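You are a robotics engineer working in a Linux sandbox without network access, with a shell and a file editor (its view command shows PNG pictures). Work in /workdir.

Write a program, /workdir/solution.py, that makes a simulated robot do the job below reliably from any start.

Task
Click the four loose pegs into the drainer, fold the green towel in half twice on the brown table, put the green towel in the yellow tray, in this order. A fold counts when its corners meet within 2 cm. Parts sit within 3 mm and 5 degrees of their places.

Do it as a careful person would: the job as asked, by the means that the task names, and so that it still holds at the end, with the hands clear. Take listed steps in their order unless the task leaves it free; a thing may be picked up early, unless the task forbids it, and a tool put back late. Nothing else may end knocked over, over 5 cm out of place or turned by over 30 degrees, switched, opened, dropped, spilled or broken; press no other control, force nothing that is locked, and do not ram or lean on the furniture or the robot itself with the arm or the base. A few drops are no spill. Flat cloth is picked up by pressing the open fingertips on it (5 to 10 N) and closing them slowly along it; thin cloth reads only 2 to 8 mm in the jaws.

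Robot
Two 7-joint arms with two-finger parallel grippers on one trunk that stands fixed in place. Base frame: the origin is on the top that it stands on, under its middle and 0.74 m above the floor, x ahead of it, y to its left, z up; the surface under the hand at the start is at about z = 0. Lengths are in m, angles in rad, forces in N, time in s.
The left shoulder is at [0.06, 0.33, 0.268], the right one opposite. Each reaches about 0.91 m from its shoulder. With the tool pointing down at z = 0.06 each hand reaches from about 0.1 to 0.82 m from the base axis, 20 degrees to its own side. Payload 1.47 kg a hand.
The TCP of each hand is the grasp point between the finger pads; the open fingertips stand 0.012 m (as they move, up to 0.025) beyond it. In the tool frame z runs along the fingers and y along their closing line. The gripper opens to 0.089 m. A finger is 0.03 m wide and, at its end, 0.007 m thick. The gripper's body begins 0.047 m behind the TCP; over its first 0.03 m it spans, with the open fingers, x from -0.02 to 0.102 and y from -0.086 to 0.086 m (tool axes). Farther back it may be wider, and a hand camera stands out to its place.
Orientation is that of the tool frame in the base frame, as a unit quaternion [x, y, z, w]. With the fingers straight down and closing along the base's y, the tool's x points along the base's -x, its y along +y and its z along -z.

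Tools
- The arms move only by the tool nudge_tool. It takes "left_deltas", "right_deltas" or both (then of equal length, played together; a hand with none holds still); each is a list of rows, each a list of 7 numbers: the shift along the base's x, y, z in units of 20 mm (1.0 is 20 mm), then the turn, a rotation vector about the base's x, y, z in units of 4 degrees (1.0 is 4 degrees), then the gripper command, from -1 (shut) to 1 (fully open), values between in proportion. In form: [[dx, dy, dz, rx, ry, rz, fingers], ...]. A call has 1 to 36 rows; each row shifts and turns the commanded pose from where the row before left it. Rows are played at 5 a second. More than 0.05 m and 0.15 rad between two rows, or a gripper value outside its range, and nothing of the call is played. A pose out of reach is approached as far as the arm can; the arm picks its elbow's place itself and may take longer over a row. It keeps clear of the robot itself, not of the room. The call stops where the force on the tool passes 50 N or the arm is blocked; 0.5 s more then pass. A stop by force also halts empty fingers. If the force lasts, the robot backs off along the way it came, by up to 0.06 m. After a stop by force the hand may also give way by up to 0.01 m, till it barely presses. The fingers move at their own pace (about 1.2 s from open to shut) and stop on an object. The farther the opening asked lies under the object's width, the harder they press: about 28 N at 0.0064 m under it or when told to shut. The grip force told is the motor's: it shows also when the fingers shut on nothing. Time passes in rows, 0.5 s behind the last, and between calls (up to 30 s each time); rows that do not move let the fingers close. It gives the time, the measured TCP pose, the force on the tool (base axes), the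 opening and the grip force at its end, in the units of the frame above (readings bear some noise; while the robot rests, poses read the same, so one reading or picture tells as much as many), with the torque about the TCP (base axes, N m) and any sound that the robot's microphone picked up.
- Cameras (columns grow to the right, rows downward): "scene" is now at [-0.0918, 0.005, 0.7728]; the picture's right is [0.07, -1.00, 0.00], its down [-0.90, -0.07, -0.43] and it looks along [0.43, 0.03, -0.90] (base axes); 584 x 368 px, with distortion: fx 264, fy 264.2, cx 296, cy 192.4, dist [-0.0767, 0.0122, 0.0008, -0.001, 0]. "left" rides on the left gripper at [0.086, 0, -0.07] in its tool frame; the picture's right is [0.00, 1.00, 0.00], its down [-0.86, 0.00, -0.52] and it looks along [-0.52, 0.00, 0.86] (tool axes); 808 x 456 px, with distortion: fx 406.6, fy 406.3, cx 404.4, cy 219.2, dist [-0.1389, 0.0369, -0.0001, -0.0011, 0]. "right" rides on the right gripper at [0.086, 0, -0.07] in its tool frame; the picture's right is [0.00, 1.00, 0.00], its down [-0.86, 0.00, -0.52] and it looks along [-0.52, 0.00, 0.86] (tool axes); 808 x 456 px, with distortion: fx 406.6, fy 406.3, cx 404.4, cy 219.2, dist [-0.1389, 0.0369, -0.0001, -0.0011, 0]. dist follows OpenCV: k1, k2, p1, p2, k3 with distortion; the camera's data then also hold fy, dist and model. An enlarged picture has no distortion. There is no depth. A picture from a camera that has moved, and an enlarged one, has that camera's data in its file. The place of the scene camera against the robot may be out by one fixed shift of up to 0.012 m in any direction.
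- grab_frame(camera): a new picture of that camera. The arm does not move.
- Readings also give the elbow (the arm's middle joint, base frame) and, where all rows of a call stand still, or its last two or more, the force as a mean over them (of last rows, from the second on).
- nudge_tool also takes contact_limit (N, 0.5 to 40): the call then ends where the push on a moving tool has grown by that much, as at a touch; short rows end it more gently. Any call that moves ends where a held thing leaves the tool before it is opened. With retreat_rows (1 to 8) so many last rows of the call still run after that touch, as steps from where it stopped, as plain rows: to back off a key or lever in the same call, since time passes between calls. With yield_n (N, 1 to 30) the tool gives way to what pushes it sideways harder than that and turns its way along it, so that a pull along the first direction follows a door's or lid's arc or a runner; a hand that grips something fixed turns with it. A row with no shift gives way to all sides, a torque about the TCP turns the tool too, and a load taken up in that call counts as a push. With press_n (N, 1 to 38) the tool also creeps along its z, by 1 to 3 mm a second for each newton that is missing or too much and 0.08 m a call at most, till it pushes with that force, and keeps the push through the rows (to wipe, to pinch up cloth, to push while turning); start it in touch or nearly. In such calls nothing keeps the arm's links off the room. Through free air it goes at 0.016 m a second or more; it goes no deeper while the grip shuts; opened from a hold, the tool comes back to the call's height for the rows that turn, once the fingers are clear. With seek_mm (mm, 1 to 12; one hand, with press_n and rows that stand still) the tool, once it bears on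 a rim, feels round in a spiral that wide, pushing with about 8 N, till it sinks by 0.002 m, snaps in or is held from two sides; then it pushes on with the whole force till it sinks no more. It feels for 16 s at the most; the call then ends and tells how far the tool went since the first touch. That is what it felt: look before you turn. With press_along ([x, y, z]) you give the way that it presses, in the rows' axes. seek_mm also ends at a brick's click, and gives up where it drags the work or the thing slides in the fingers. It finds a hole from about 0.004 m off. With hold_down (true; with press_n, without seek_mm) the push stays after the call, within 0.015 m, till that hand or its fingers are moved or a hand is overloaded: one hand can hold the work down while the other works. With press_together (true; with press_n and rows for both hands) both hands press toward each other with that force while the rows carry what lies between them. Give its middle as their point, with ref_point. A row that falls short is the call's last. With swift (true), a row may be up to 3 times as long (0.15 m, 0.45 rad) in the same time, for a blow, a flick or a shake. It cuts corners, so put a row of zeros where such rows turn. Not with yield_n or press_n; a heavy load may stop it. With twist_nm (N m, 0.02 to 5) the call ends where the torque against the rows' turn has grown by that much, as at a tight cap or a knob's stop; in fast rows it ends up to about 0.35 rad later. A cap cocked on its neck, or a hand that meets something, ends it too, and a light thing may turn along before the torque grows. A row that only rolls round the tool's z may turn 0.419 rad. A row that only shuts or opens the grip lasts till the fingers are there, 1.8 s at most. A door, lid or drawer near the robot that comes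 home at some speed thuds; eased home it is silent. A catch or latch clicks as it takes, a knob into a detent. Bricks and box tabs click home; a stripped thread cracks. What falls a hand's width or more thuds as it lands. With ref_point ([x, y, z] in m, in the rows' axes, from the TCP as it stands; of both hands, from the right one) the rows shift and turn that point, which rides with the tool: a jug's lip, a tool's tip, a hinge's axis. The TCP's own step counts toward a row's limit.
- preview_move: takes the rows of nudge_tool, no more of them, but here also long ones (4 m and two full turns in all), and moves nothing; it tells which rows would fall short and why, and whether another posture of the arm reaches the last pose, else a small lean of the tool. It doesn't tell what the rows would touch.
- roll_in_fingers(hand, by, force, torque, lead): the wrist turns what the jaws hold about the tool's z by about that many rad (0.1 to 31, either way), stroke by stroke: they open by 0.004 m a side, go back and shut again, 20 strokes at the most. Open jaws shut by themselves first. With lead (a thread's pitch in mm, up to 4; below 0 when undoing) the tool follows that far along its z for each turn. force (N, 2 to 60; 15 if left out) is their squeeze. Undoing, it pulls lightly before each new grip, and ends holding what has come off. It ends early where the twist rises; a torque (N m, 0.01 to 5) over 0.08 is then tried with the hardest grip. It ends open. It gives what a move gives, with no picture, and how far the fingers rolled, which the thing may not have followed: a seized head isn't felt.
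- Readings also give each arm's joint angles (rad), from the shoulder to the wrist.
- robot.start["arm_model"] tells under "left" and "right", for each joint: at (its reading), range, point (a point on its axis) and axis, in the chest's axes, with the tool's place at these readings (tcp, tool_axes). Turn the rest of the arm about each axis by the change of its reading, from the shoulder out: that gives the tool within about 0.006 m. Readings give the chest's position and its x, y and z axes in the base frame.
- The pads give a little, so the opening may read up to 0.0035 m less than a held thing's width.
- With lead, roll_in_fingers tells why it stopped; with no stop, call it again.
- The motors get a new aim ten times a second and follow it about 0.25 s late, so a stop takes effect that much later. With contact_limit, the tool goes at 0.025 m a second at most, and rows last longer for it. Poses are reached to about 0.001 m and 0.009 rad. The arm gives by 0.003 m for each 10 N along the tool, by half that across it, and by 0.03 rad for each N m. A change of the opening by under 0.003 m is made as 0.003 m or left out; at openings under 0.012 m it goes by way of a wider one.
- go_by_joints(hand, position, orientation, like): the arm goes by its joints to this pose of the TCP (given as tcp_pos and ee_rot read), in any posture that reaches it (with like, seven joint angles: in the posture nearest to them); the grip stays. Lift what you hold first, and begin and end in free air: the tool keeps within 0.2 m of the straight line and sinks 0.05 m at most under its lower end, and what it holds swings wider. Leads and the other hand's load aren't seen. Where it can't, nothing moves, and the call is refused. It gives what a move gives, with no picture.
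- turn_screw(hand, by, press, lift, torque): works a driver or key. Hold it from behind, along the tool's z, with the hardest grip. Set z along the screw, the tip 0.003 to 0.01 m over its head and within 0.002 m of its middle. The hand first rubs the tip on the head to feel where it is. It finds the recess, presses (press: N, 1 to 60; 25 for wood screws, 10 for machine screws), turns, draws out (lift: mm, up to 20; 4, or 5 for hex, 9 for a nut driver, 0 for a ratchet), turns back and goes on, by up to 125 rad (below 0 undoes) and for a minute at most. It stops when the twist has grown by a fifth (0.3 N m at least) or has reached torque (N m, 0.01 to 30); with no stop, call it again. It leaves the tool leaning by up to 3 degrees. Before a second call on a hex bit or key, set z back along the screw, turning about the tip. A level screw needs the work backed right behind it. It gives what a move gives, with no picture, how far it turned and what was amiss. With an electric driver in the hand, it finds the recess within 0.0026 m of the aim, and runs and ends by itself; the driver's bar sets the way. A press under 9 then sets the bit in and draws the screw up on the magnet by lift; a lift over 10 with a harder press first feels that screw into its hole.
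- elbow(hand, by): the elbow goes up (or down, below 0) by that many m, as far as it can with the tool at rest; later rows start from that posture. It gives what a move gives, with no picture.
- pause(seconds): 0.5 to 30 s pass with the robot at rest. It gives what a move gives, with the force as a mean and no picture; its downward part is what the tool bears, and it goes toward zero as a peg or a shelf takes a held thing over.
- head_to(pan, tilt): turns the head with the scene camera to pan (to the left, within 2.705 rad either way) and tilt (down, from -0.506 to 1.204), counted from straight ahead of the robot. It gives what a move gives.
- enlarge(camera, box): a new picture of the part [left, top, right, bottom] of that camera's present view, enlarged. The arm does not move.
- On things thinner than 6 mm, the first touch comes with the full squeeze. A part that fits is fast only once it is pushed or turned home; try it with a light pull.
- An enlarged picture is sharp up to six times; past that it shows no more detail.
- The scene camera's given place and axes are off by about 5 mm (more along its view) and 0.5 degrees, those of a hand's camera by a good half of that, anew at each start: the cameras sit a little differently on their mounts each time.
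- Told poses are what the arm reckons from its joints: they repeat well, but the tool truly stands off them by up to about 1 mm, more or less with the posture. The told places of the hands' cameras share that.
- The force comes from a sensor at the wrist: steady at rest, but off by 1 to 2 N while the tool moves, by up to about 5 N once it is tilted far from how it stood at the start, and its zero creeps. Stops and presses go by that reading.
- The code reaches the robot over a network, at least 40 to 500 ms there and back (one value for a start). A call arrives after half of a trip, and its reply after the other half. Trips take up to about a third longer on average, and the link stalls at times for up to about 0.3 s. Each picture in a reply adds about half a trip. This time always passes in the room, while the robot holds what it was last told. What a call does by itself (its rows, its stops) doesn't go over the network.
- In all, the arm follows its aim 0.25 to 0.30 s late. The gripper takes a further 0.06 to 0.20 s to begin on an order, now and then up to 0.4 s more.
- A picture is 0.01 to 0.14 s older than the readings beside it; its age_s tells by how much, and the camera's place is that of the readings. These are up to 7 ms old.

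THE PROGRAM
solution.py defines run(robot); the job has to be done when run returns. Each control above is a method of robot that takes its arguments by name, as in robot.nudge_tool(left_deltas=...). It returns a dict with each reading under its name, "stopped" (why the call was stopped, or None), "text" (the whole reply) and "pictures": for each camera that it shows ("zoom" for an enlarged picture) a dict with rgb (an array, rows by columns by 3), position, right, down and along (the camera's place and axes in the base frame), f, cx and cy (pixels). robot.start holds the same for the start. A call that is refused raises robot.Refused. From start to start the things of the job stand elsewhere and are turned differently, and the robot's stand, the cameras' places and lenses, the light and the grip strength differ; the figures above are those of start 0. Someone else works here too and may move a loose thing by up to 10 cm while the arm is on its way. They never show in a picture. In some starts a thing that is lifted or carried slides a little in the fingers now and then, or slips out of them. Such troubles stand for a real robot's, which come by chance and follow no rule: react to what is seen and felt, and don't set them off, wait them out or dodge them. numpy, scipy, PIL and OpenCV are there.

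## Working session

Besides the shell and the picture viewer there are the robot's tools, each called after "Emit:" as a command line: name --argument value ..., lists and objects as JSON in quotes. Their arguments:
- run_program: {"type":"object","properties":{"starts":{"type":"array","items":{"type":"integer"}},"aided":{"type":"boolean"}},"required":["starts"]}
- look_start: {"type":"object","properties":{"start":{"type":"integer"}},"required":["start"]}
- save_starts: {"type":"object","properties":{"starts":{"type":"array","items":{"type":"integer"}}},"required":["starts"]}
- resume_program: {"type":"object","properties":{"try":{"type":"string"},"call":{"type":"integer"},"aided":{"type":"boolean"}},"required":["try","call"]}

Start 0 reads:
t: 0.0
left_tcp_pos: [0.3896, 0.0421, 0.2825]
left_ee_rot: [0.0, 1.0, 0.0, 0.0]
left_ft_force: [0.0, 0.0, 0.0]
left_torque: [0.0, 0.0, 0.0]
left_gripper_width: 0.0889
left_grasp_force: 0.1
left_joint angles: [0.703, -0.136, 0.014, 2.033, 0.002, 1.244, -2.424]
left_elbow: [0.069, 0.321, 0.5651]
right_tcp_pos: [0.3838, -0.259, 0.3044]
right_ee_rot: [0.001, 1.0, 0.0, 0.001]
right_ft_force: [0.0, 0.0, 0.0]
right_torque: [0.0, 0.0, 0.0]
right_gripper_width: 0.0889
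right_grasp_force: 0.1
right_joint angles: [1.276, -0.775, -0.749, 2.264, -0.499, 1.51, -2.417]
right_elbow: [0.043, -0.5103, 0.5039]
chest position: [-0.0, -0.0003, 0.268]
chest axes: [[1.0, -0.0002, 0.0], [0.0002, 1.0, 0.0], [0.0, 0.0, 1.0]]
head pan, tilt: [0.073, 1.121]
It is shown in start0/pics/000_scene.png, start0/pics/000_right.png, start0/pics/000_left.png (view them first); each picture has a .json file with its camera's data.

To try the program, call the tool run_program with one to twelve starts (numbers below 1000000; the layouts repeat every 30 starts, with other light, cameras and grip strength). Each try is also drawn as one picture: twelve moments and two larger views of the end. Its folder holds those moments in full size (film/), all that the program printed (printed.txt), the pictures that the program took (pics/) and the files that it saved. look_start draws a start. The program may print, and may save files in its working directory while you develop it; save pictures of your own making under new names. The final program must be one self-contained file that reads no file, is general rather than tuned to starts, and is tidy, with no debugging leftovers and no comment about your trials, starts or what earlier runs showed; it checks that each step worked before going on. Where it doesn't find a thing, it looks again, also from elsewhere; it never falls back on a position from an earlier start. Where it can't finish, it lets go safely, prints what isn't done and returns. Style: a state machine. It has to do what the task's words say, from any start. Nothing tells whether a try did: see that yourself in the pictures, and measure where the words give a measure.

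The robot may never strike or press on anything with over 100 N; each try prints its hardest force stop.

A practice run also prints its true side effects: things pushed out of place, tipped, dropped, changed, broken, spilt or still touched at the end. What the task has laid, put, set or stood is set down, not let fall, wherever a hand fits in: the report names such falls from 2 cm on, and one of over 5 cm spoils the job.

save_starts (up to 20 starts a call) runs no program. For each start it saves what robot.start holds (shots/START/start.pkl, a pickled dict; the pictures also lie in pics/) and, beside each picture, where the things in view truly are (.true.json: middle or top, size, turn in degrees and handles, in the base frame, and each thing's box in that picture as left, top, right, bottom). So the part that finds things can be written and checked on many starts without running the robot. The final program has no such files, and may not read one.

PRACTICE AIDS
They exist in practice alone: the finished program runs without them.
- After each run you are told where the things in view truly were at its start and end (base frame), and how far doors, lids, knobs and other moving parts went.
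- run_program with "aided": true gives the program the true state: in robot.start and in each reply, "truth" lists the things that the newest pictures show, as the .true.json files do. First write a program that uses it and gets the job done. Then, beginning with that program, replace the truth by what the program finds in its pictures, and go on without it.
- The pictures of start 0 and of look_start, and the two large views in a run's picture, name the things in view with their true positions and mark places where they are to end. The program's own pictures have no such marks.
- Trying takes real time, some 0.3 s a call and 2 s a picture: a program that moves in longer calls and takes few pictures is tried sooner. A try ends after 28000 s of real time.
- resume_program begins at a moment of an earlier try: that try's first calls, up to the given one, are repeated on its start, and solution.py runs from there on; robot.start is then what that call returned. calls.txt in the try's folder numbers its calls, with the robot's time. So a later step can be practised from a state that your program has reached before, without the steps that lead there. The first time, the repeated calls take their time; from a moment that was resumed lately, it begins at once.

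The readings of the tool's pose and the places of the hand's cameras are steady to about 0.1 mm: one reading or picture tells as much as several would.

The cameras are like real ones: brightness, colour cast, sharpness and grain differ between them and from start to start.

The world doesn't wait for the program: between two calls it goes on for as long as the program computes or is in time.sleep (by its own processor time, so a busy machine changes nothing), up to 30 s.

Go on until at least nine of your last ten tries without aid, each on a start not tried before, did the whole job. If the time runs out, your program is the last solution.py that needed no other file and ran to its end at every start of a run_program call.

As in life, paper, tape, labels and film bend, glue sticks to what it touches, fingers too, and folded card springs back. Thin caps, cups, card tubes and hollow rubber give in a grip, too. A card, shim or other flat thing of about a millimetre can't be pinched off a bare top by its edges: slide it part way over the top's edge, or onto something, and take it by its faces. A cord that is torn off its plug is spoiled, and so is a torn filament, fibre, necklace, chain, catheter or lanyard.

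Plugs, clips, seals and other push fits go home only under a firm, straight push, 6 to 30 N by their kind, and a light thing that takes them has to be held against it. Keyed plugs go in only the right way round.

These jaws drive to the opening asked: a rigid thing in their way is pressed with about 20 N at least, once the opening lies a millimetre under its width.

```bash
cd /workdir; ls -laR . | head -50; for f in start0/pics/*.json; do echo $f; cat $f; echo; done; nproc; python -V; pip list 2>/dev/null | head -50
```

```text
.:
total 16
drwxr-xr-x  4 agent agent 4096 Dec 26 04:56 .
drwxr-xr-x 22 root  root  4096 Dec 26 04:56 ..
drwxr-xr-x  2 agent agent 4096 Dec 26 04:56 pics
drwxr-xr-x  3 agent agent 4096 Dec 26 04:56 start0

./pics:
total 8
drwxr-xr-x 2 agent agent 4096 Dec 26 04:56 .
drwxr-xr-x 4 agent agent 4096 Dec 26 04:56 ..

./start0:
total 12
drwxr-xr-x 3 agent agent 4096 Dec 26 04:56 .
drwxr-xr-x 4 agent agent 4096 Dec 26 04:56 ..
drwxr-xr-x 2 agent agent 4096 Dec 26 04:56 pics

./start0/pics:
total 1280
drwxr-xr-x 2 agent agent   4096 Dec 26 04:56 .
drwxr-xr-x 3 agent agent   4096 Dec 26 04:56 ..
-rw-r--r-- 1 agent agent    275 Jan  1  1970 000_left.json
-rw-r--r-- 1 agent agent 487723 Jan  1  1970 000_left.png
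-rw-r--r-- 1 agent agent    275 Jan  1  1970 000_right.json
-rw-r--r-- 1 agent agent 507835 Jan  1  1970 000_right.png
-rw-r--r-- 1 agent agent    276 Jan  1  1970 000_scene.json
-rw-r--r-- 1 agent agent 287978 Jan  1  1970 000_scene.png
start0/pics/000_left.json
{"position": [0.3017, 0.0422, 0.3512], "right": [0.0015, 1.0, 0.0016], "down": [0.8554, -0.0021, 0.5179], "along": [0.5179, 0.0006, -0.8554], "f": 406.6, "cx": 404.4, "cy": 219.2, "fy": 406.3, "dist": [-0.1389, 0.0369, -0.0001, -0.0011, 0], "model": "radial", "age_s": 0.044}
start0/pics/000_right.json
{"position": [0.2969, -0.2598, 0.3746], "right": [0.0018, 1.0, 0.0005], "down": [0.8548, -0.0019, 0.519], "along": [0.519, -0.0005, -0.8548], "f": 406.6, "cx": 404.4, "cy": 219.2, "fy": 406.3, "dist": [-0.1389, 0.0369, -0.0001, -0.0011, 0], "model": "radial", "age_s": 0.022}
start0/pics/000_scene.json
{"position": [-0.0918, 0.005, 0.7728], "right": [0.0726, -0.9974, 0.0], "down": [-0.8982, -0.0654, -0.4346], "along": [0.4335, 0.0316, -0.9006], "f": 264.0, "cx": 296.0, "cy": 192.4, "fy": 264.2, "dist": [-0.0767, 0.0122, 0.0008, -0.001, 0], "model": "radial", "age_s": 0.043}
2
Python 3.13.15
```

View /workdir/start0/pics/000_scene.png

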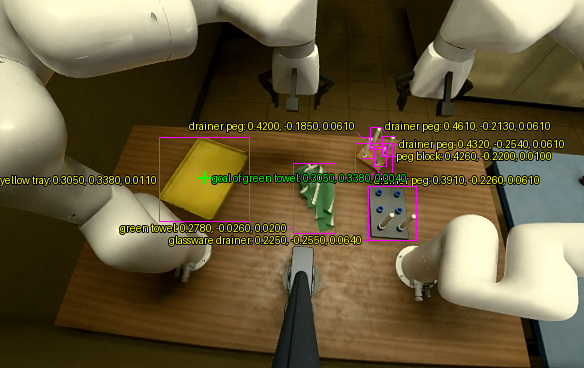

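View /workdir/start0/pics/000_right.png

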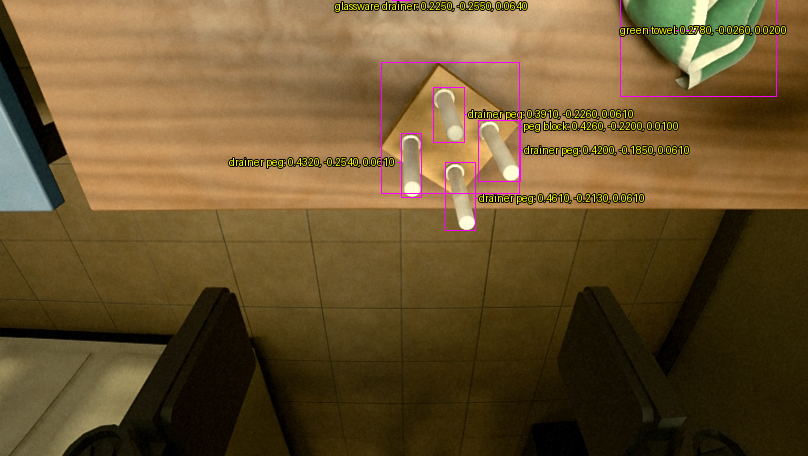

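View /workdir/start0/pics/000_left.png

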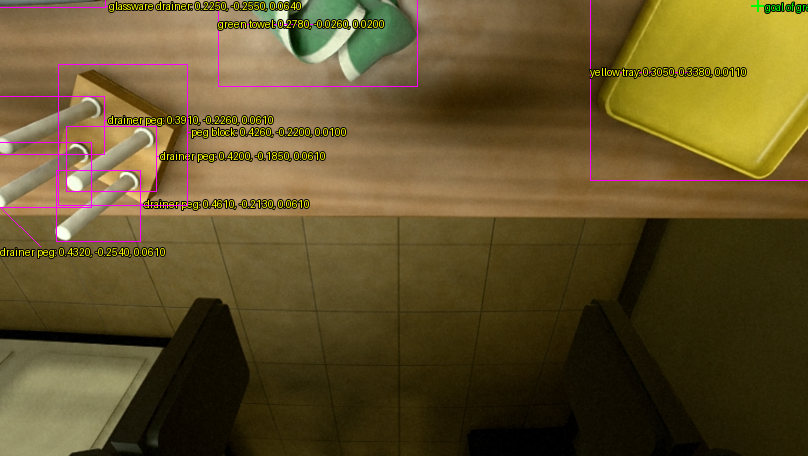

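Emit:
save_starts --starts '[0,1,2,3,4,5,6,7,8,9,10,11,12,13,14,15,16,17,18,19]'

```text
shots/0: start.pkl, pics/000_scene.true.json, pics/000_right.true.json, pics/000_left.true.json
shots/1: start.pkl, pics/000_scene.true.json, pics/000_right.true.json, pics/000_left.true.json
shots/2: start.pkl, pics/000_scene.true.json, pics/000_right.true.json, pics/000_left.true.json
shots/3: start.pkl, pics/000_scene.true.json, pics/000_right.true.json, pics/000_left.true.json
shots/4: start.pkl, pics/000_scene.true.json, pics/000_right.true.json, pics/000_left.true.json
shots/5: start.pkl, pics/000_scene.true.json, pics/000_right.true.json, pics/000_left.true.json
shots/6: start.pkl, pics/000_scene.true.json, pics/000_right.true.json, pics/000_left.true.json
shots/7: start.pkl, pics/000_scene.true.json, pics/000_right.true.json, pics/000_left.true.json
shots/8: start.pkl, pics/000_scene.true.json, pics/000_right.true.json, pics/000_left.true.json
shots/9: start.pkl, pics/000_scene.true.json, pics/000_right.true.json, pics/000_left.true.json
shots/10: start.pkl, pics/000_scene.true.json, pics/000_right.true.json, pics/000_left.true.json
shots/11: start.pkl, pics/000_scene.true.json, pics/000_right.true.json, pics/000_left.true.json
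shots/12: start.pkl, pics/000_scene.true.json, pics/000_right.true.json, pics/000_left.true.json
shots/13: start.pkl, pics/000_scene.true.json, pics/000_right.true.json, pics/000_left.true.json
shots/14: start.pkl, pics/000_scene.true.json, pics/000_right.true.json, pics/000_left.true.json
shots/15: start.pkl, pics/000_scene.true.json, pics/000_right.true.json, pics/000_left.true.json
shots/16: start.pkl, pics/000_scene.true.json, pics/000_right.true.json, pics/000_left.true.json
shots/17: start.pkl, pics/000_scene.true.json, pics/000_right.true.json, pics/000_left.true.json
shots/18: start.pkl, pics/000_scene.true.json, pics/000_right.true.json, pics/000_left.true.json
shots/19: start.pkl, pics/000_scene.true.json, pics/000_right.true.json, pics/000_left.true.json
```

```bash
cd /workdir; ls shots/0 shots/0/pics; cat shots/0/pics/*scene.true.json; python -c "
import pickle,pprint
s=pickle.load(open('shots/0/start.pkl','rb'))
for k,v in s.items():
    if k=='pictures':
        for c,p in v.items(): print(c,{a:(b if a!='rgb' else b.shape) for a,b in p.items()})
    else: print(k); pprint.pprint(v,width=200)
"; python -c "import cv2,scipy,numpy;print(cv2.__version__,scipy.__version__,numpy.__version__)"; free -g; which gcc g++ cc; python -c "import matplotlib" ; python -c "import mujoco"; python -c "import sklearn"; python -c "import torch"
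```

```text
shots/0:
pics
start.pkl

shots/0/pics:
000_left.json
000_left.png
000_left.true.json
000_right.json
000_right.png
000_right.true.json
000_scene.json
000_scene.png
000_scene.true.json
{"time_s": 0.0, "things": [{"name": "drainer peg", "centre": [0.432, -0.254, 0.061], "size": [0.018, 0.018, 0.109], "yaw": 55.0, "tilt": 0, "foot_top_z": [0.006, 0.115], "box": [382, 136, 395, 156]}, {"name": "drainer peg", "centre": [0.391, -0.226, 0.061], "size": [0.018, 0.018, 0.109], "yaw": 55.0, "tilt": 0, "foot_top_z": [0.006, 0.115], "box": [374, 146, 386, 166]}, {"name": "drainer peg", "centre": [0.461, -0.213, 0.061], "size": [0.018, 0.018, 0.109], "yaw": 55.0, "tilt": 0, "foot_top_z": [0.006, 0.115], "box": [370, 127, 381, 149]}, {"name": "drainer peg", "centre": [0.42, -0.185, 0.061], "size": [0.018, 0.018, 0.109], "yaw": 55.0, "tilt": 0, "foot_top_z": [0.006, 0.115], "box": [361, 137, 373, 158]}, {"name": "green towel", "centre": [0.278, -0.026, 0.02], "corners": [[0.379, -0.001, 0.015], [0.343, 0.051, 0.001], [0.146, -0.044, 0.001], [0.165, -0.091, 0.006]], "top_z": 0.06, "own_corners": [[0.373, -0.005, 0.001], [0.283, 0.02, 0.001], [0.146, -0.044, 0.001], [0.229, -0.017, 0.025]], "lies_open": 0.19, "box": [293, 163, 335, 233]}, {"name": "brown table", "top": [0.165, 0.03, 0.0], "size": [1.29, 0.69], "yaw": -90.0}, {"name": "yellow tray", "top": [0.305, 0.338, 0.004], "size": [0.192, 0.252], "yaw": -108.0}, {"name": "peg block", "centre": [0.426, -0.22, 0.01], "size": [0.09, 0.09, 0.02], "yaw": 55.0, "tilt": 0, "foot_top_z": [0.0, 0.02], "box": [355, 143, 392, 174]}, {"name": "glassware drainer", "centre": [0.225, -0.255, 0.064], "size": [0.115, 0.17, 0.127], "yaw": 90.0, "tilt": 0, "foot_top_z": [0.0, 0.127], "box": [368, 186, 416, 240]}, {"name": "yellow tray", "centre":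 [0.305, 0.338, 0.011], "size": [0.2, 0.26, 0.022], "yaw": 72.0, "tilt": 0, "foot_top_z": [0.0, 0.022], "box": [159, 137, 249, 221]}]}stopped
None
text
('t: 0.0\n'
 'left_tcp_pos: [0.3896, 0.0421, 0.2825]\n'
 'left_ee_rot: [0.0, 1.0, 0.0, 0.0]\n'
 'left_ft_force: [0.0, 0.0, 0.0]\n'
 'left_torque: [0.0, 0.0, 0.0]\n'
 'left_gripper_width: 0.0889\n'
 'left_grasp_force: 0.1\n'
 'left_joint angles: [0.703, -0.136, 0.014, 2.033, 0.002, 1.244, -2.424]\n'
 'left_elbow: [0.069, 0.321, 0.5651]\n'
 'right_tcp_pos: [0.3838, -0.259, 0.3044]\n'
 'right_ee_rot: [0.001, 1.0, 0.0, 0.001]\n'
 'right_ft_force: [0.0, 0.0, 0.0]\n'
 'right_torque: [0.0, 0.0, 0.0]\n'
 'right_gripper_width: 0.0889\n'
 'right_grasp_force: 0.1\n'
 'right_joint angles: [1.276, -0.775, -0.749, 2.264, -0.499, 1.51, -2.417]\n'
 'right_elbow: [0.043, -0.5103, 0.5039]\n'
 'chest position: [-0.0, -0.0003, 0.268]\n'
 'chest axes: [[1.0, -0.0002, 0.0], [0.0002, 1.0, 0.0], [0.0, 0.0, 1.0]]\n'
 'head pan, tilt: [0.073, 1.121]')
t
0.0
left_tcp_pos
[0.3896, 0.0421, 0.2825]
left_ee_rot
[0.0, 1.0, 0.0, 0.0]
left_ft_force
[0.0, 0.0, 0.0]
left_torque
[0.0, 0.0, 0.0]
left_gripper_width
0.0889
left_grasp_force
0.1
left_joint angles
[0.703, -0.136, 0.014, 2.033, 0.002, 1.244, -2.424]
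left_elbow
[0.069, 0.321, 0.5651]
right_tcp_pos
[0.3838, -0.259, 0.3044]
right_ee_rot
[0.001, 1.0, 0.0, 0.001]
right_ft_force
[0.0, 0.0, 0.0]
right_torque
[0.0, 0.0, 0.0]
right_gripper_width
0.0889
right_grasp_force
0.1
right_joint angles
[1.276, -0.775, -0.749, 2.264, -0.499, 1.51, -2.417]
right_elbow
[0.043, -0.5103, 0.5039]
chest position
[-0.0, -0.0003, 0.268]
chest axes
[[1.0, -0.0002, 0.0], [0.0002, 1.0, 0.0], [0.0, 0.0, 1.0]]
head pan, tilt
[0.073, 1.121]
scene {'position': array([-0.0918,  0.005 ,  0.7728]), 'right': array([ 0.0726, -0.9974,  0.    ]), 'down': array([-0.8982, -0.0654, -0.4346]), 'along': array([ 0.4335,  0.0316, -0.9006]), 'f': 264.0, 'cx': 296.0, 'cy': 192.4, 'fy': 264.2, 'dist': array([-0.0767,  0.0122,  0.0008, -0.001 ,  0.    ]), 'model': 'radial', 'age_s': 0.043, 'rgb': (368, 584, 3)}
right {'position': array([ 0.2969, -0.2598,  0.3746]), 'right': array([1.8e-03, 1.0e+00, 5.0e-04]), 'down': array([ 0.8548, -0.0019,  0.519 ]), 'along': array([ 5.190e-01, -5.000e-04, -8.548e-01]), 'f': 406.6, 'cx': 404.4, 'cy': 219.2, 'fy': 406.3, 'dist': array([-1.389e-01,  3.690e-02, -1.000e-04, -1.100e-03,  0.000e+00]), 'model': 'radial', 'age_s': 0.022, 'rgb': (456, 808, 3)}
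left {'position': array([0.3017, 0.0422, 0.3512]), 'right': array([0.0015, 1.    , 0.0016]), 'down': array([ 0.8554, -0.0021,  0.5179]), 'along': array([ 5.179e-01,  6.000e-04, -8.554e-01]), 'f': 406.6, 'cx': 404.4, 'cy': 219.2, 'fy': 406.3, 'dist': array([-1.389e-01,  3.690e-02, -1.000e-04, -1.100e-03,  0.000e+00]), 'model': 'radial', 'age_s': 0.044, 'rgb': (456, 808, 3)}
arm_model
{'left': {'at': [0.70319, -0.13614, 0.01431, 2.03278, 0.00175, 1.24512, -2.42496],
          'axis': [[0.0, 0.0, -1.0], [0.6467, 0.7628, 0.0], [0.1035, -0.0878, -0.9907], [0.6575, 0.7535, 0.002], [-0.7142, 0.6224, 0.3201], [0.6571, 0.7538, 0.0003], [0.0, -0.0003, 1.0]],
          'point': [[0.06, 0.33, 0.0], [0.06, 0.33, 0.0], [0.0297, 0.3557, 0.2903], [0.0689, 0.3215, 0.2974], [0.3321, 0.0919, 0.2612], [0.3321, 0.0919, 0.2612], [0.3894, 0.042, 0.1642]],
          'range': [[-3.05433, 3.05433], [-2.02458, 2.05949], [-3.05433, 3.05433], [-0.05236, 3.15905], [-3.05433, 3.05433], [-1.65806, 3.10669], [-3.05433, 3.05433]],
          'slides': [False, False, False, False, False, False, False],
          'tcp': [0.3894, 0.0421, 0.0144],
          'tool_axes': [[-1.0, 0.0004, 0.0], [0.0004, 1.0, 0.0003], [0.0, 0.0003, -1.0]]},
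 'right': {'at': [1.27671, -0.7758, -0.74927, 2.26317, -0.49934, 1.50901, -2.41693],
           'axis': [[0.0, 0.0, 1.0], [-0.9571, 0.2899, 0.0], [-0.203, -0.6702, 0.7139], [-0.5598, 0.6776, 0.4769], [0.748, 0.6609, -0.0611], [-0.6622, 0.7493, -0.0012], [0.0013, -0.0005, -1.0]],
           'point': [[0.06, -0.33, 0.0], [0.06, -0.33, 0.0], [0.0005, -0.5264, 0.2092], [0.0427, -0.5105, 0.2361], [0.3265, -0.3091, 0.2832], [0.3265, -0.3091, 0.2832], [0.3836, -0.2588, 0.1862]],
           'range': [[-3.05433, 3.05433], [-2.02458, 2.05949], [-3.05433, 3.05433], [-0.05236, 3.15905], [-3.05433, 3.05433], [-1.65806, 3.10669], [-3.05433, 3.05433]],
           'slides': [False, False, False, False, False, False, False],
           'tcp': [0.3838, -0.2589, 0.0364],
           'tool_axes': [[-1.0, 0.001, -0.0013], [0.001, 1.0, -0.0005], [0.0013, -0.0005, -1.0]]}}
4.12.0 1.16.1 2.3.5
               total        used        free      shared  buff/cache   available
Mem:               3           0           3           0           0           3
Swap:              0           0           0which: no gcc in (/usr/local/sbin:/usr/local/bin:/usr/sbin:/usr/bin:/sbin:/bin)
which: no g++ in (/usr/local/sbin:/usr/local/bin:/usr/sbin:/usr/bin:/sbin:/bin)
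which: no cc in (/usr/local/sbin:/usr/local/bin:/usr/sbin:/usr/bin:/sbin:/bin)
Traceback (most recent call last):
  File "<string>", line 1, in <module>
    import matplotlib
ModuleNotFoundError: No module named 'matplotlib'
Traceback (most recent call last):
  File "<string>", line 1, in <module>
    import sklearn
ModuleNotFoundError: No module named 'sklearn'
Traceback (most recent call last):
  File "<string>", line 1, in <module>
    import torch
ModuleNotFoundError: No module named 'torch'
```

Emit:
save_starts --starts '[20,21,22,23,24,25,26,27,28,29]'

```text
shots/20: start.pkl, pics/000_scene.true.json, pics/000_right.true.json, pics/000_left.true.json
shots/21: start.pkl, pics/000_scene.true.json, pics/000_right.true.json, pics/000_left.true.json
shots/22: start.pkl, pics/000_scene.true.json, pics/000_right.true.json, pics/000_left.true.json
shots/23: start.pkl, pics/000_scene.true.json, pics/000_right.true.json, pics/000_left.true.json
shots/24: start.pkl, pics/000_scene.true.json, pics/000_right.true.json, pics/000_left.true.json
shots/25: start.pkl, pics/000_scene.true.json, pics/000_right.true.json, pics/000_left.true.json
shots/26: start.pkl, pics/000_scene.true.json, pics/000_right.true.json, pics/000_left.true.json
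shots/27: start.pkl, pics/000_scene.true.json, pics/000_right.true.json, pics/000_left.true.json
shots/28: start.pkl, pics/000_scene.true.json, pics/000_right.true.json, pics/000_left.true.json
shots/29: start.pkl, pics/000_scene.true.json, pics/000_right.true.json, pics/000_left.true.json
```

```bash
cd /workdir; mkdir -p dev view; cat > dev/mont.py <<'E'
import cv2,numpy as np
def mont(ims,cols,labels=None,size=None):
    if size: ims=[cv2.resize(i,size,interpolation=cv2.INTER_AREA if size[0]<i.shape[1] else cv2.INTER_CUBIC) for i in ims]
    h=max(i.shape[0] for i in ims); w=max(i.shape[1] for i in ims)
    rows=(len(ims)+cols-1)//cols
    out=np.zeros((rows*h,cols*w,3),np.uint8)
    for k,i in enumerate(ims):
        if i.ndim==2: i=cv2.cvtColor(i,cv2.COLOR_GRAY2BGR)
        y,x=(k//cols)*h,(k%cols)*w
        out[y:y+i.shape[0],x:x+i.shape[1]]=i
        if labels: cv2.putText(out,str(labels[k]),(x+4,y+16),0,0.55,(0,255,255),1,cv2.LINE_AA)
    return out
E
cd dev; python -c "
from mont import *
for a in (0,9,18):
    r=range(a,a+9 if a<18 else 30)
    cv2.imwrite(f'../view/sc{a}.png',mont([cv2.imread(f'../shots/{s}/pics/000_scene.png') for s in r],3,list(r)))
import json
for s in range(30):
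    t=json.load(open(f'../shots/{s}/pics/000_scene.true.json'))['things']
    print(s)
    for x in t:
        if x['name']=='drainer peg': continue
        print('   ',{k:v for k,v in x.items() if k not in('box','tilt','foot_top_z','corners')})
"
```

```text
0
    {'name': 'green towel', 'centre': [0.278, -0.026, 0.02], 'top_z': 0.06, 'own_corners': [[0.373, -0.005, 0.001], [0.283, 0.02, 0.001], [0.146, -0.044, 0.001], [0.229, -0.017, 0.025]], 'lies_open': 0.19}
    {'name': 'brown table', 'top': [0.165, 0.03, 0.0], 'size': [1.29, 0.69], 'yaw': -90.0}
    {'name': 'yellow tray', 'top': [0.305, 0.338, 0.004], 'size': [0.192, 0.252], 'yaw': -108.0}
    {'name': 'peg block', 'centre': [0.426, -0.22, 0.01], 'size': [0.09, 0.09, 0.02], 'yaw': 55.0}
    {'name': 'glassware drainer', 'centre': [0.225, -0.255, 0.064], 'size': [0.115, 0.17, 0.127], 'yaw': 90.0}
    {'name': 'yellow tray', 'centre': [0.305, 0.338, 0.011], 'size': [0.2, 0.26, 0.022], 'yaw': 72.0}
1
    {'name': 'green towel', 'centre': [0.237, 0.003, 0.02], 'top_z': 0.052, 'own_corners': [[0.327, 0.04, 0.001], [0.231, 0.059, 0.001], [0.118, -0.018, 0.001], [0.187, 0.055, 0.01]], 'lies_open': 0.2}
    {'name': 'brown table', 'top': [0.165, 0.03, 0.0], 'size': [1.29, 0.69], 'yaw': -90.0}
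    {'name': 'yellow tray', 'top': [0.319, 0.352, 0.004], 'size': [0.192, 0.252], 'yaw': -87.0}
    {'name': 'glassware drainer', 'centre': [0.225, -0.255, 0.064], 'size': [0.115, 0.17, 0.127], 'yaw': 90.0}
    {'name': 'peg block', 'centre': [0.438, -0.141, 0.01], 'size': [0.09, 0.09, 0.02], 'yaw': 85.0}
    {'name': 'yellow tray', 'centre': [0.319, 0.352, 0.011], 'size': [0.2, 0.26, 0.022], 'yaw': 93.0}
2
    {'name': 'green towel', 'centre': [0.22, -0.113, 0.022], 'top_z': 0.069, 'own_corners': [[0.316, -0.079, 0.001], [0.226, -0.064, 0.001], [0.108, -0.104, 0.001], [0.167, -0.091, 0.032]], 'lies_open': 0.17}
    {'name': 'brown table', 'top': [0.165, -0.07, 0.0], 'size': [1.29, 0.69], 'yaw': -90.0}
    {'name': 'yellow tray', 'top': [0.329, 0.293, 0.004], 'size': [0.192, 0.252], 'yaw': -102.0}
    {'name': 'peg block', 'centre': [0.397, -0.246, 0.01], 'size': [0.09, 0.09, 0.02], 'yaw': 120.0}
    {'name': 'glassware drainer', 'centre': [0.225, -0.355, 0.064], 'size': [0.115, 0.17, 0.127], 'yaw': 90.0}
    {'name': 'yellow tray', 'centre': [0.329, 0.293, 0.011], 'size': [0.2, 0.26, 0.022], 'yaw': 78.0}
3
    {'name': 'green towel', 'centre': [0.181, -0.195, 0.021], 'top_z': 0.058, 'own_corners': [[0.285, -0.178, 0.001], [0.205, -0.139, 0.001], [0.071, -0.148, 0.001], [0.146, -0.167, 0.032]], 'lies_open': 0.23}
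    {'name': 'brown table', 'top': [0.165, -0.17, 0.0], 'size': [1.29, 0.69], 'yaw': -90.0}
    {'name': 'yellow tray', 'top': [0.227, 0.077, 0.004], 'size': [0.192, 0.252], 'yaw': -86.0}
    {'name': 'peg block', 'centre': [0.403, -0.365, 0.01], 'size': [0.09, 0.09, 0.02], 'yaw': 122.0}
    {'name': 'glassware drainer', 'centre': [0.225, -0.455, 0.064], 'size': [0.115, 0.17, 0.127], 'yaw': 90.0}
    {'name': 'yellow tray', 'centre': [0.227, 0.077, 0.011], 'size': [0.2, 0.26, 0.022], 'yaw': 94.0}
4
    {'name': 'green towel', 'centre': [0.142, -0.173, 0.021], 'top_z': 0.054, 'own_corners': [[0.047, -0.173, 0.001], [0.126, -0.221, 0.001], [0.262, -0.211, 0.001], [0.193, -0.211, 0.024]], 'lies_open': 0.2}
    {'name': 'brown table', 'top': [0.285, -0.18, 0.0], 'size': [1.29, 0.69], 'yaw': 90.0}
    {'name': 'yellow tray', 'top': [0.294, -0.476, 0.004], 'size': [0.192, 0.252], 'yaw': 116.0}
    {'name': 'glassware drainer', 'centre': [0.225, 0.105, 0.064], 'size': [0.115, 0.17, 0.127], 'yaw': -90.0}
    {'name': 'yellow tray', 'centre': [0.294, -0.476, 0.011], 'size': [0.2, 0.26, 0.022], 'yaw': -64.0}
5
    {'name': 'green towel', 'centre': [0.206, 0.015, 0.023], 'top_z': 0.07, 'own_corners': [[0.101, 0.026, 0.001], [0.182, -0.026, 0.001], [0.337, 0.004, 0.001], [0.233, -0.034, 0.02]], 'lies_open': 0.2}
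    {'name': 'brown table', 'top': [0.285, 0.02, 0.0], 'size': [1.29, 0.69], 'yaw': 90.0}
    {'name': 'yellow tray', 'top': [0.292, -0.316, 0.004], 'size': [0.192, 0.252], 'yaw': 80.0}
    {'name': 'glassware drainer', 'centre': [0.225, 0.305, 0.064], 'size': [0.115, 0.17, 0.127], 'yaw': -90.0}
6
    {'name': 'green towel', 'centre': [0.267, 0.178, 0.022], 'top_z': 0.06, 'own_corners': [[0.361, 0.233, 0.001], [0.278, 0.245, 0.001], [0.163, 0.209, 0.001], [0.224, 0.197, 0.033]], 'lies_open': 0.21}
    {'name': 'brown table', 'top': [0.115, 0.18, 0.0], 'size': [1.29, 0.69], 'yaw': -90.0}
    {'name': 'peg block', 'centre': [0.375, -0.007, 0.01], 'size': [0.09, 0.09, 0.02], 'yaw': 102.0}
    {'name': 'glassware drainer', 'centre': [0.175, -0.105, 0.064], 'size': [0.115, 0.17, 0.127], 'yaw': 90.0}
    {'name': 'yellow tray', 'centre': [0.155, 0.533, 0.011], 'size': [0.2, 0.26, 0.022], 'yaw': 81.0}
7
    {'name': 'green towel', 'centre': [0.245, -0.173, 0.022], 'top_z': 0.063, 'own_corners': [[0.352, -0.132, 0.001], [0.265, -0.118, 0.001], [0.126, -0.191, 0.001], [0.234, -0.13, 0.033]], 'lies_open': 0.18}
    {'name': 'brown table', 'top': [0.165, -0.17, 0.0], 'size': [1.29, 0.69], 'yaw': -90.0}
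    {'name': 'yellow tray', 'top': [0.278, 0.05, 0.004], 'size': [0.192, 0.252], 'yaw': -82.0}
    {'name': 'peg block', 'centre': [0.417, -0.357, 0.01], 'size': [0.09, 0.09, 0.02], 'yaw': 59.0}
    {'name': 'yellow tray', 'centre': [0.278, 0.05, 0.011], 'size': [0.2, 0.26, 0.022], 'yaw': 98.0}
    {'name': 'glassware drainer', 'centre': [0.225, -0.455, 0.064], 'size': [0.115, 0.17, 0.127], 'yaw': 90.0}
8
    {'name': 'green towel', 'centre': [0.254, -0.255, 0.021], 'top_z': 0.062, 'own_corners': [[0.357, -0.202, 0.001], [0.262, -0.198, 0.001], [0.147, -0.242, 0.001], [0.205, -0.242, 0.038]], 'lies_open': 0.19}
    {'name': 'brown table', 'top': [0.115, -0.27, 0.0], 'size': [1.29, 0.69], 'yaw': -90.0}
    {'name': 'yellow tray', 'top': [0.248, 0.058, 0.004], 'size': [0.192, 0.252], 'yaw': -93.0}
    {'name': 'glassware drainer', 'centre': [0.175, -0.555, 0.064], 'size': [0.115, 0.17, 0.127], 'yaw': 90.0}
    {'name': 'peg block', 'centre': [0.386, -0.541, 0.01], 'size': [0.09, 0.09, 0.02], 'yaw': 83.0}
    {'name': 'yellow tray', 'centre': [0.248, 0.058, 0.011], 'size': [0.2, 0.26, 0.022], 'yaw': 87.0}
9
    {'name': 'green towel', 'centre': [0.188, -0.006, 0.022], 'top_z': 0.056, 'own_corners': [[0.287, -0.016, 0.001], [0.203, 0.04, 0.001], [0.068, 0.027, 0.001], [0.153, 0.049, 0.001]], 'lies_open': 0.19}
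    {'name': 'brown table', 'top': [0.165, 0.03, 0.0], 'size': [1.29, 0.69], 'yaw': -90.0}
    {'name': 'yellow tray', 'top': [0.316, 0.312, 0.004], 'size': [0.192, 0.252], 'yaw': -69.0}
    {'name': 'peg block', 'centre': [0.389, -0.165, 0.01], 'size': [0.09, 0.09, 0.02], 'yaw': 61.0}
    {'name': 'glassware drainer', 'centre': [0.225, -0.255, 0.064], 'size': [0.115, 0.17, 0.127], 'yaw': 90.0}
    {'name': 'yellow tray', 'centre': [0.316, 0.312, 0.011], 'size': [0.2, 0.26, 0.022], 'yaw': 111.0}
10
    {'name': 'green towel', 'centre': [0.169, 0.126, 0.025], 'top_z': 0.072, 'own_corners': [[0.271, 0.174, 0.001], [0.172, 0.179, 0.001], [0.052, 0.09, 0.001], [0.154, 0.174, 0.008]], 'lies_open': 0.18}
    {'name': 'brown table', 'top': [0.115, 0.18, 0.0], 'size': [1.29, 0.69], 'yaw': -90.0}
    {'name': 'yellow tray', 'centre': [0.212, 0.544, 0.011], 'size': [0.2, 0.26, 0.022], 'yaw': 111.0}
    {'name': 'peg block', 'centre': [0.362, 0.034, 0.01], 'size': [0.09, 0.09, 0.02], 'yaw': 78.0}
11
    {'name': 'green towel', 'centre': [0.229, -0.167, 0.022], 'top_z': 0.063, 'own_corners': [[0.331, -0.164, 0.001], [0.246, -0.119, 0.001], [0.11, -0.165, 0.001], [0.204, -0.133, 0.036]], 'lies_open': 0.19}
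    {'name': 'brown table', 'top': [0.165, -0.17, 0.0], 'size': [1.29, 0.69], 'yaw': -90.0}
    {'name': 'yellow tray', 'top': [0.259, 0.089, 0.004], 'size': [0.192, 0.252], 'yaw': -106.0}
    {'name': 'yellow tray', 'centre': [0.259, 0.089, 0.011], 'size': [0.2, 0.26, 0.022], 'yaw': 74.0}
    {'name': 'glassware drainer', 'centre': [0.225, -0.455, 0.064], 'size': [0.115, 0.17, 0.127], 'yaw': 90.0}
    {'name': 'peg block', 'centre': [0.437, -0.351, 0.01], 'size': [0.09, 0.09, 0.02], 'yaw': 69.0}
12
    {'name': 'green towel', 'centre': [0.289, -0.156, 0.021], 'top_z': 0.069, 'own_corners': [[0.39, -0.126, 0.001], [0.291, -0.111, 0.001], [0.165, -0.193, 0.001], [0.258, -0.128, 0.041]], 'lies_open': 0.21}
    {'name': 'brown table', 'top': [0.165, -0.17, 0.0], 'size': [1.29, 0.69], 'yaw': -90.0}
    {'name': 'yellow tray', 'top': [0.246, 0.11, 0.004], 'size': [0.192, 0.252], 'yaw': -57.0}
    {'name': 'glassware drainer', 'centre': [0.225, -0.455, 0.064], 'size': [0.115, 0.17, 0.127], 'yaw': 90.0}
    {'name': 'peg block', 'centre': [0.433, -0.39, 0.01], 'size': [0.09, 0.09, 0.02], 'yaw': 110.0}
    {'name': 'yellow tray', 'centre': [0.246, 0.11, 0.011], 'size': [0.2, 0.26, 0.022], 'yaw': 123.0}
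13
    {'name': 'green towel', 'centre': [0.22, -0.077, 0.025], 'top_z': 0.064, 'own_corners': [[0.113, -0.133, 0.001], [0.209, -0.131, 0.001], [0.339, -0.073, 0.001], [0.244, -0.117, 0.02]], 'lies_open': 0.19}
    {'name': 'brown table', 'top': [0.285, -0.08, 0.0], 'size': [1.29, 0.69], 'yaw': 90.0}
    {'name': 'yellow tray', 'top': [0.273, -0.448, 0.004], 'size': [0.192, 0.252], 'yaw': 80.0}
    {'name': 'glassware drainer', 'centre': [0.225, 0.205, 0.064], 'size': [0.115, 0.17, 0.127], 'yaw': -90.0}
    {'name': 'yellow tray', 'centre': [0.273, -0.448, 0.011], 'size': [0.2, 0.26, 0.022], 'yaw': -100.0}
14
    {'name': 'green towel', 'centre': [0.267, 0.146, 0.023], 'top_z': 0.056, 'own_corners': [[0.362, 0.146, 0.001], [0.285, 0.2, 0.001], [0.154, 0.177, 0.001], [0.224, 0.198, 0.013]], 'lies_open': 0.2}
    {'name': 'brown table', 'top': [0.115, 0.18, 0.0], 'size': [1.29, 0.69], 'yaw': -90.0}
    {'name': 'peg block', 'centre': [0.376, -0.058, 0.01], 'size': [0.09, 0.09, 0.02], 'yaw': 64.0}
    {'name': 'glassware drainer', 'centre': [0.175, -0.105, 0.064], 'size': [0.115, 0.17, 0.127], 'yaw': 90.0}
    {'name': 'yellow tray', 'centre': [0.235, 0.528, 0.011], 'size': [0.2, 0.26, 0.022], 'yaw': 99.0}
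15
    {'name': 'green towel', 'centre': [0.236, -0.116, 0.022], 'top_z': 0.063, 'own_corners': [[0.126, -0.159, 0.001], [0.215, -0.166, 0.001], [0.358, -0.126, 0.001], [0.258, -0.147, 0.037]], 'lies_open': 0.19}
    {'name': 'brown table', 'top': [0.285, -0.18, 0.0], 'size': [1.29, 0.69], 'yaw': 90.0}
    {'name': 'yellow tray', 'top': [0.291, -0.439, 0.004], 'size': [0.192, 0.252], 'yaw': 105.0}
    {'name': 'glassware drainer', 'centre': [0.225, 0.105, 0.064], 'size': [0.115, 0.17, 0.127], 'yaw': -90.0}
    {'name': 'yellow tray', 'centre': [0.291, -0.439, 0.011], 'size': [0.2, 0.26, 0.022], 'yaw': -75.0}
    {'name': 'peg block', 'centre': [0.054, 0.12, 0.01], 'size': [0.09, 0.09, 0.02], 'yaw': -92.0}
16
    {'name': 'green towel', 'centre': [0.314, -0.308, 0.022], 'top_z': 0.053, 'own_corners': [[0.411, -0.286, 0.001], [0.339, -0.25, 0.001], [0.203, -0.32, 0.001], [0.254, -0.272, 0.019]], 'lies_open': 0.2}
    {'name': 'brown table', 'top': [0.165, -0.27, 0.0], 'size': [1.29, 0.69], 'yaw': -90.0}
    {'name': 'yellow tray', 'top': [0.316, 0.042, 0.004], 'size': [0.192, 0.252], 'yaw': -112.0}
    {'name': 'yellow tray', 'centre': [0.316, 0.042, 0.011], 'size': [0.2, 0.26, 0.022], 'yaw': 68.0}
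    {'name': 'peg block', 'centre': [0.439, -0.476, 0.01], 'size': [0.09, 0.09, 0.02], 'yaw': 83.0}
    {'name': 'glassware drainer', 'centre': [0.225, -0.555, 0.064], 'size': [0.115, 0.17, 0.127], 'yaw': 90.0}
17
    {'name': 'green towel', 'centre': [0.266, -0.268, 0.018], 'top_z': 0.06, 'own_corners': [[0.37, -0.22, 0.001], [0.274, -0.216, 0.001], [0.161, -0.239, 0.001], [0.22, -0.265, 0.029]], 'lies_open': 0.2}
    {'name': 'brown table', 'top': [0.115, -0.22, 0.0], 'size': [1.29, 0.69], 'yaw': -90.0}
    {'name': 'yellow tray', 'top': [0.23, 0.111, 0.004], 'size': [0.192, 0.252], 'yaw': -58.0}
    {'name': 'peg block', 'centre': [0.368, -0.518, 0.01], 'size': [0.09, 0.09, 0.02], 'yaw': 95.0}
    {'name': 'glassware drainer', 'centre': [0.175, -0.505, 0.064], 'size': [0.115, 0.17, 0.127], 'yaw': 90.0}
    {'name': 'yellow tray', 'centre': [0.23, 0.111, 0.011], 'size': [0.2, 0.26, 0.022], 'yaw': 122.0}
18
    {'name': 'green towel', 'centre': [0.267, -0.285, 0.022], 'top_z': 0.058, 'own_corners': [[0.369, -0.24, 0.001], [0.276, -0.226, 0.001], [0.153, -0.289, 0.001], [0.231, -0.258, 0.033]], 'lies_open': 0.2}
    {'name': 'brown table', 'top': [0.165, -0.22, 0.0], 'size': [1.29, 0.69], 'yaw': -90.0}
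    {'name': 'yellow tray', 'top': [0.227, 0.017, 0.004], 'size': [0.192, 0.252], 'yaw': -85.0}
    {'name': 'glassware drainer', 'centre': [0.225, -0.505, 0.064], 'size': [0.115, 0.17, 0.127], 'yaw': 90.0}
    {'name': 'peg block', 'centre': [0.404, -0.393, 0.01], 'size': [0.09, 0.09, 0.02], 'yaw': 75.0}
    {'name': 'yellow tray', 'centre': [0.227, 0.017, 0.011], 'size': [0.2, 0.26, 0.022], 'yaw': 95.0}
19
    {'name': 'green towel', 'centre': [0.248, -0.207, 0.022], 'top_z': 0.06, 'own_corners': [[0.343, -0.173, 0.001], [0.254, -0.157, 0.001], [0.129, -0.213, 0.001], [0.191, -0.189, 0.025]], 'lies_open': 0.18}
    {'name': 'brown table', 'top': [0.165, -0.12, 0.0], 'size': [1.29, 0.69], 'yaw': -90.0}
    {'name': 'yellow tray', 'top': [0.226, 0.123, 0.004], 'size': [0.192, 0.252], 'yaw': -80.0}
    {'name': 'peg block', 'centre': [0.424, -0.438, 0.01], 'size': [0.09, 0.09, 0.02], 'yaw': 74.0}
    {'name': 'glassware drainer', 'centre': [0.225, -0.405, 0.064], 'size': [0.115, 0.17, 0.127], 'yaw': 90.0}
    {'name': 'yellow tray', 'centre': [0.226, 0.123, 0.011], 'size': [0.2, 0.26, 0.022], 'yaw': 100.0}
20
    {'name': 'green towel', 'centre': [0.223, 0.011, 0.02], 'top_z': 0.066, 'own_corners': [[0.119, -0.006, 0.001], [0.211, -0.045, 0.001], [0.344, -0.012, 0.001], [0.256, -0.032, 0.036]], 'lies_open': 0.2}
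    {'name': 'brown table', 'top': [0.285, -0.08, 0.0], 'size': [1.29, 0.69], 'yaw': 90.0}
    {'name': 'yellow tray', 'top': [0.301, -0.403, 0.004], 'size': [0.192, 0.252], 'yaw': 105.0}
    {'name': 'glassware drainer', 'centre': [0.225, 0.205, 0.064], 'size': [0.115, 0.17, 0.127], 'yaw': -90.0}
    {'name': 'yellow tray', 'centre': [0.301, -0.403, 0.011], 'size': [0.2, 0.26, 0.022], 'yaw': -75.0}
    {'name': 'peg block', 'centre': [0.063, 0.143, 0.01], 'size': [0.09, 0.09, 0.02], 'yaw': -79.0}
21
    {'name': 'green towel', 'centre': [0.209, -0.192, 0.018], 'top_z': 0.056, 'own_corners': [[0.312, -0.163, 0.001], [0.216, -0.128, 0.001], [0.105, -0.147, 0.001], [0.157, -0.176, 0.03]], 'lies_open': 0.22}
    {'name': 'brown table', 'top': [0.165, -0.12, 0.0], 'size': [1.29, 0.69], 'yaw': -90.0}
    {'name': 'yellow tray', 'top': [0.246, 0.102, 0.004], 'size': [0.192, 0.252], 'yaw': -81.0}
    {'name': 'yellow tray', 'centre': [0.246, 0.102, 0.011], 'size': [0.2, 0.26, 0.022], 'yaw': 99.0}
    {'name': 'glassware drainer', 'centre': [0.225, -0.405, 0.064], 'size': [0.115, 0.17, 0.127], 'yaw': 90.0}
    {'name': 'peg block', 'centre': [0.392, -0.331, 0.01], 'size': [0.09, 0.09, 0.02], 'yaw': 99.0}
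22
    {'name': 'green towel', 'centre': [0.251, -0.082, 0.021], 'top_z': 0.061, 'own_corners': [[0.157, -0.08, 0.001], [0.245, -0.133, 0.001], [0.377, -0.077, 0.001], [0.288, -0.132, 0.003]], 'lies_open': 0.2}
    {'name': 'brown table', 'top': [0.285, -0.08, 0.0], 'size': [1.29, 0.69], 'yaw': 90.0}
    {'name': 'yellow tray', 'top': [0.291, -0.394, 0.004], 'size': [0.192, 0.252], 'yaw': 115.0}
    {'name': 'glassware drainer', 'centre': [0.225, 0.205, 0.064], 'size': [0.115, 0.17, 0.127], 'yaw': -90.0}
23
    {'name': 'green towel', 'centre': [0.175, -0.182, 0.021], 'top_z': 0.06, 'own_corners': [[0.283, -0.152, 0.001], [0.181, -0.135, 0.001], [0.055, -0.152, 0.001], [0.129, -0.153, 0.023]], 'lies_open': 0.2}
    {'name': 'brown table', 'top': [0.115, -0.17, 0.0], 'size': [1.29, 0.69], 'yaw': -90.0}
    {'name': 'yellow tray', 'top': [0.299, 0.158, 0.004], 'size': [0.192, 0.252], 'yaw': -79.0}
    {'name': 'peg block', 'centre': [0.362, -0.369, 0.01], 'size': [0.09, 0.09, 0.02], 'yaw': 65.0}
    {'name': 'yellow tray', 'centre': [0.299, 0.158, 0.011], 'size': [0.2, 0.26, 0.022], 'yaw': 101.0}
24
    {'name': 'green towel', 'centre': [0.201, -0.132, 0.021], 'top_z': 0.055, 'own_corners': [[0.3, -0.116, 0.001], [0.215, -0.078, 0.001], [0.082, -0.106, 0.001], [0.151, -0.086, 0.019]], 'lies_open': 0.21}
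    {'name': 'brown table', 'top': [0.165, -0.07, 0.0], 'size': [1.29, 0.69], 'yaw': -90.0}
    {'name': 'yellow tray', 'top': [0.305, 0.294, 0.004], 'size': [0.192, 0.252], 'yaw': -118.0}
    {'name': 'peg block', 'centre': [0.416, -0.372, 0.01], 'size': [0.09, 0.09, 0.02], 'yaw': 100.0}
    {'name': 'glassware drainer', 'centre': [0.225, -0.355, 0.064], 'size': [0.115, 0.17, 0.127], 'yaw': 90.0}
25
    {'name': 'green towel', 'centre': [0.281, -0.208, 0.022], 'top_z': 0.052, 'own_corners': [[0.377, -0.173, 0.001], [0.276, -0.16, 0.001], [0.162, -0.212, 0.001], [0.24, -0.176, 0.03]], 'lies_open': 0.17}
    {'name': 'brown table', 'top': [0.165, -0.17, 0.0], 'size': [1.29, 0.69], 'yaw': -90.0}
    {'name': 'yellow tray', 'top': [0.226, 0.142, 0.004], 'size': [0.192, 0.252], 'yaw': -94.0}
    {'name': 'peg block', 'centre': [0.383, -0.435, 0.01], 'size': [0.09, 0.09, 0.02], 'yaw': 93.0}
    {'name': 'glassware drainer', 'centre': [0.225, -0.455, 0.064], 'size': [0.115, 0.17, 0.127], 'yaw': 90.0}
    {'name': 'yellow tray', 'centre': [0.226, 0.142, 0.011], 'size': [0.2, 0.26, 0.022], 'yaw': 86.0}
26
    {'name': 'green towel', 'centre': [0.171, -0.011, 0.019], 'top_z': 0.055, 'own_corners': [[0.068, -0.027, 0.001], [0.154, -0.065, 0.001], [0.292, -0.036, 0.001], [0.202, -0.048, 0.033]], 'lies_open': 0.2}
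    {'name': 'brown table', 'top': [0.285, -0.08, 0.0], 'size': [1.29, 0.69], 'yaw': 90.0}
    {'name': 'yellow tray', 'top': [0.28, -0.387, 0.004], 'size': [0.192, 0.252], 'yaw': 67.0}
    {'name': 'glassware drainer', 'centre': [0.225, 0.205, 0.064], 'size': [0.115, 0.17, 0.127], 'yaw': -90.0}
    {'name': 'yellow tray', 'centre': [0.28, -0.387, 0.011], 'size': [0.2, 0.26, 0.022], 'yaw': -113.0}
27
    {'name': 'green towel', 'centre': [0.197, 0.201, 0.022], 'top_z': 0.055, 'own_corners': [[0.297, 0.248, 0.001], [0.202, 0.26, 0.001], [0.084, 0.207, 0.002], [0.156, 0.214, 0.037]], 'lies_open': 0.2}
    {'name': 'brown table', 'top': [0.115, 0.18, 0.0], 'size': [1.29, 0.69], 'yaw': -90.0}
    {'name': 'peg block', 'centre': [0.369, 0.019, 0.01], 'size': [0.09, 0.09, 0.02], 'yaw': 101.0}
    {'name': 'yellow tray', 'centre': [0.144, 0.555, 0.011], 'size': [0.2, 0.26, 0.022], 'yaw': 94.0}
28
    {'name': 'green towel', 'centre': [0.294, -0.212, 0.02], 'top_z': 0.072, 'own_corners': [[0.386, -0.163, 0.001], [0.312, -0.147, 0.001], [0.185, -0.197, 0.001], [0.241, -0.244, 0.035]], 'lies_open': 0.23}
    {'name': 'brown table', 'top': [0.165, -0.17, 0.0], 'size': [1.29, 0.69], 'yaw': -90.0}
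    {'name': 'yellow tray', 'top': [0.315, 0.108, 0.004], 'size': [0.192, 0.252], 'yaw': -117.0}
    {'name': 'glassware drainer', 'centre': [0.225, -0.455, 0.064], 'size': [0.115, 0.17, 0.127], 'yaw': 90.0}
    {'name': 'peg block', 'centre': [0.407, -0.331, 0.01], 'size': [0.09, 0.09, 0.02], 'yaw': 93.0}
    {'name': 'yellow tray', 'centre': [0.315, 0.108, 0.011], 'size': [0.2, 0.26, 0.022], 'yaw': 63.0}
29
    {'name': 'green towel', 'centre': [0.221, -0.056, 0.023], 'top_z': 0.061, 'own_corners': [[0.115, -0.097, 0.001], [0.215, -0.111, 0.001], [0.351, -0.048, 0.001], [0.238, -0.097, 0.018]], 'lies_open': 0.21}
    {'name': 'brown table', 'top': [0.285, -0.08, 0.0], 'size': [1.29, 0.69], 'yaw': 90.0}
    {'name': 'yellow tray', 'top': [0.288, -0.294, 0.004], 'size': [0.192, 0.252], 'yaw': 58.0}
    {'name': 'glassware drainer', 'centre': [0.225, 0.205, 0.064], 'size': [0.115, 0.17, 0.127], 'yaw': -90.0}
    {'name': 'yellow tray', 'centre': [0.288, -0.294, 0.011], 'size': [0.2, 0.26, 0.022], 'yaw': -122.0}
```

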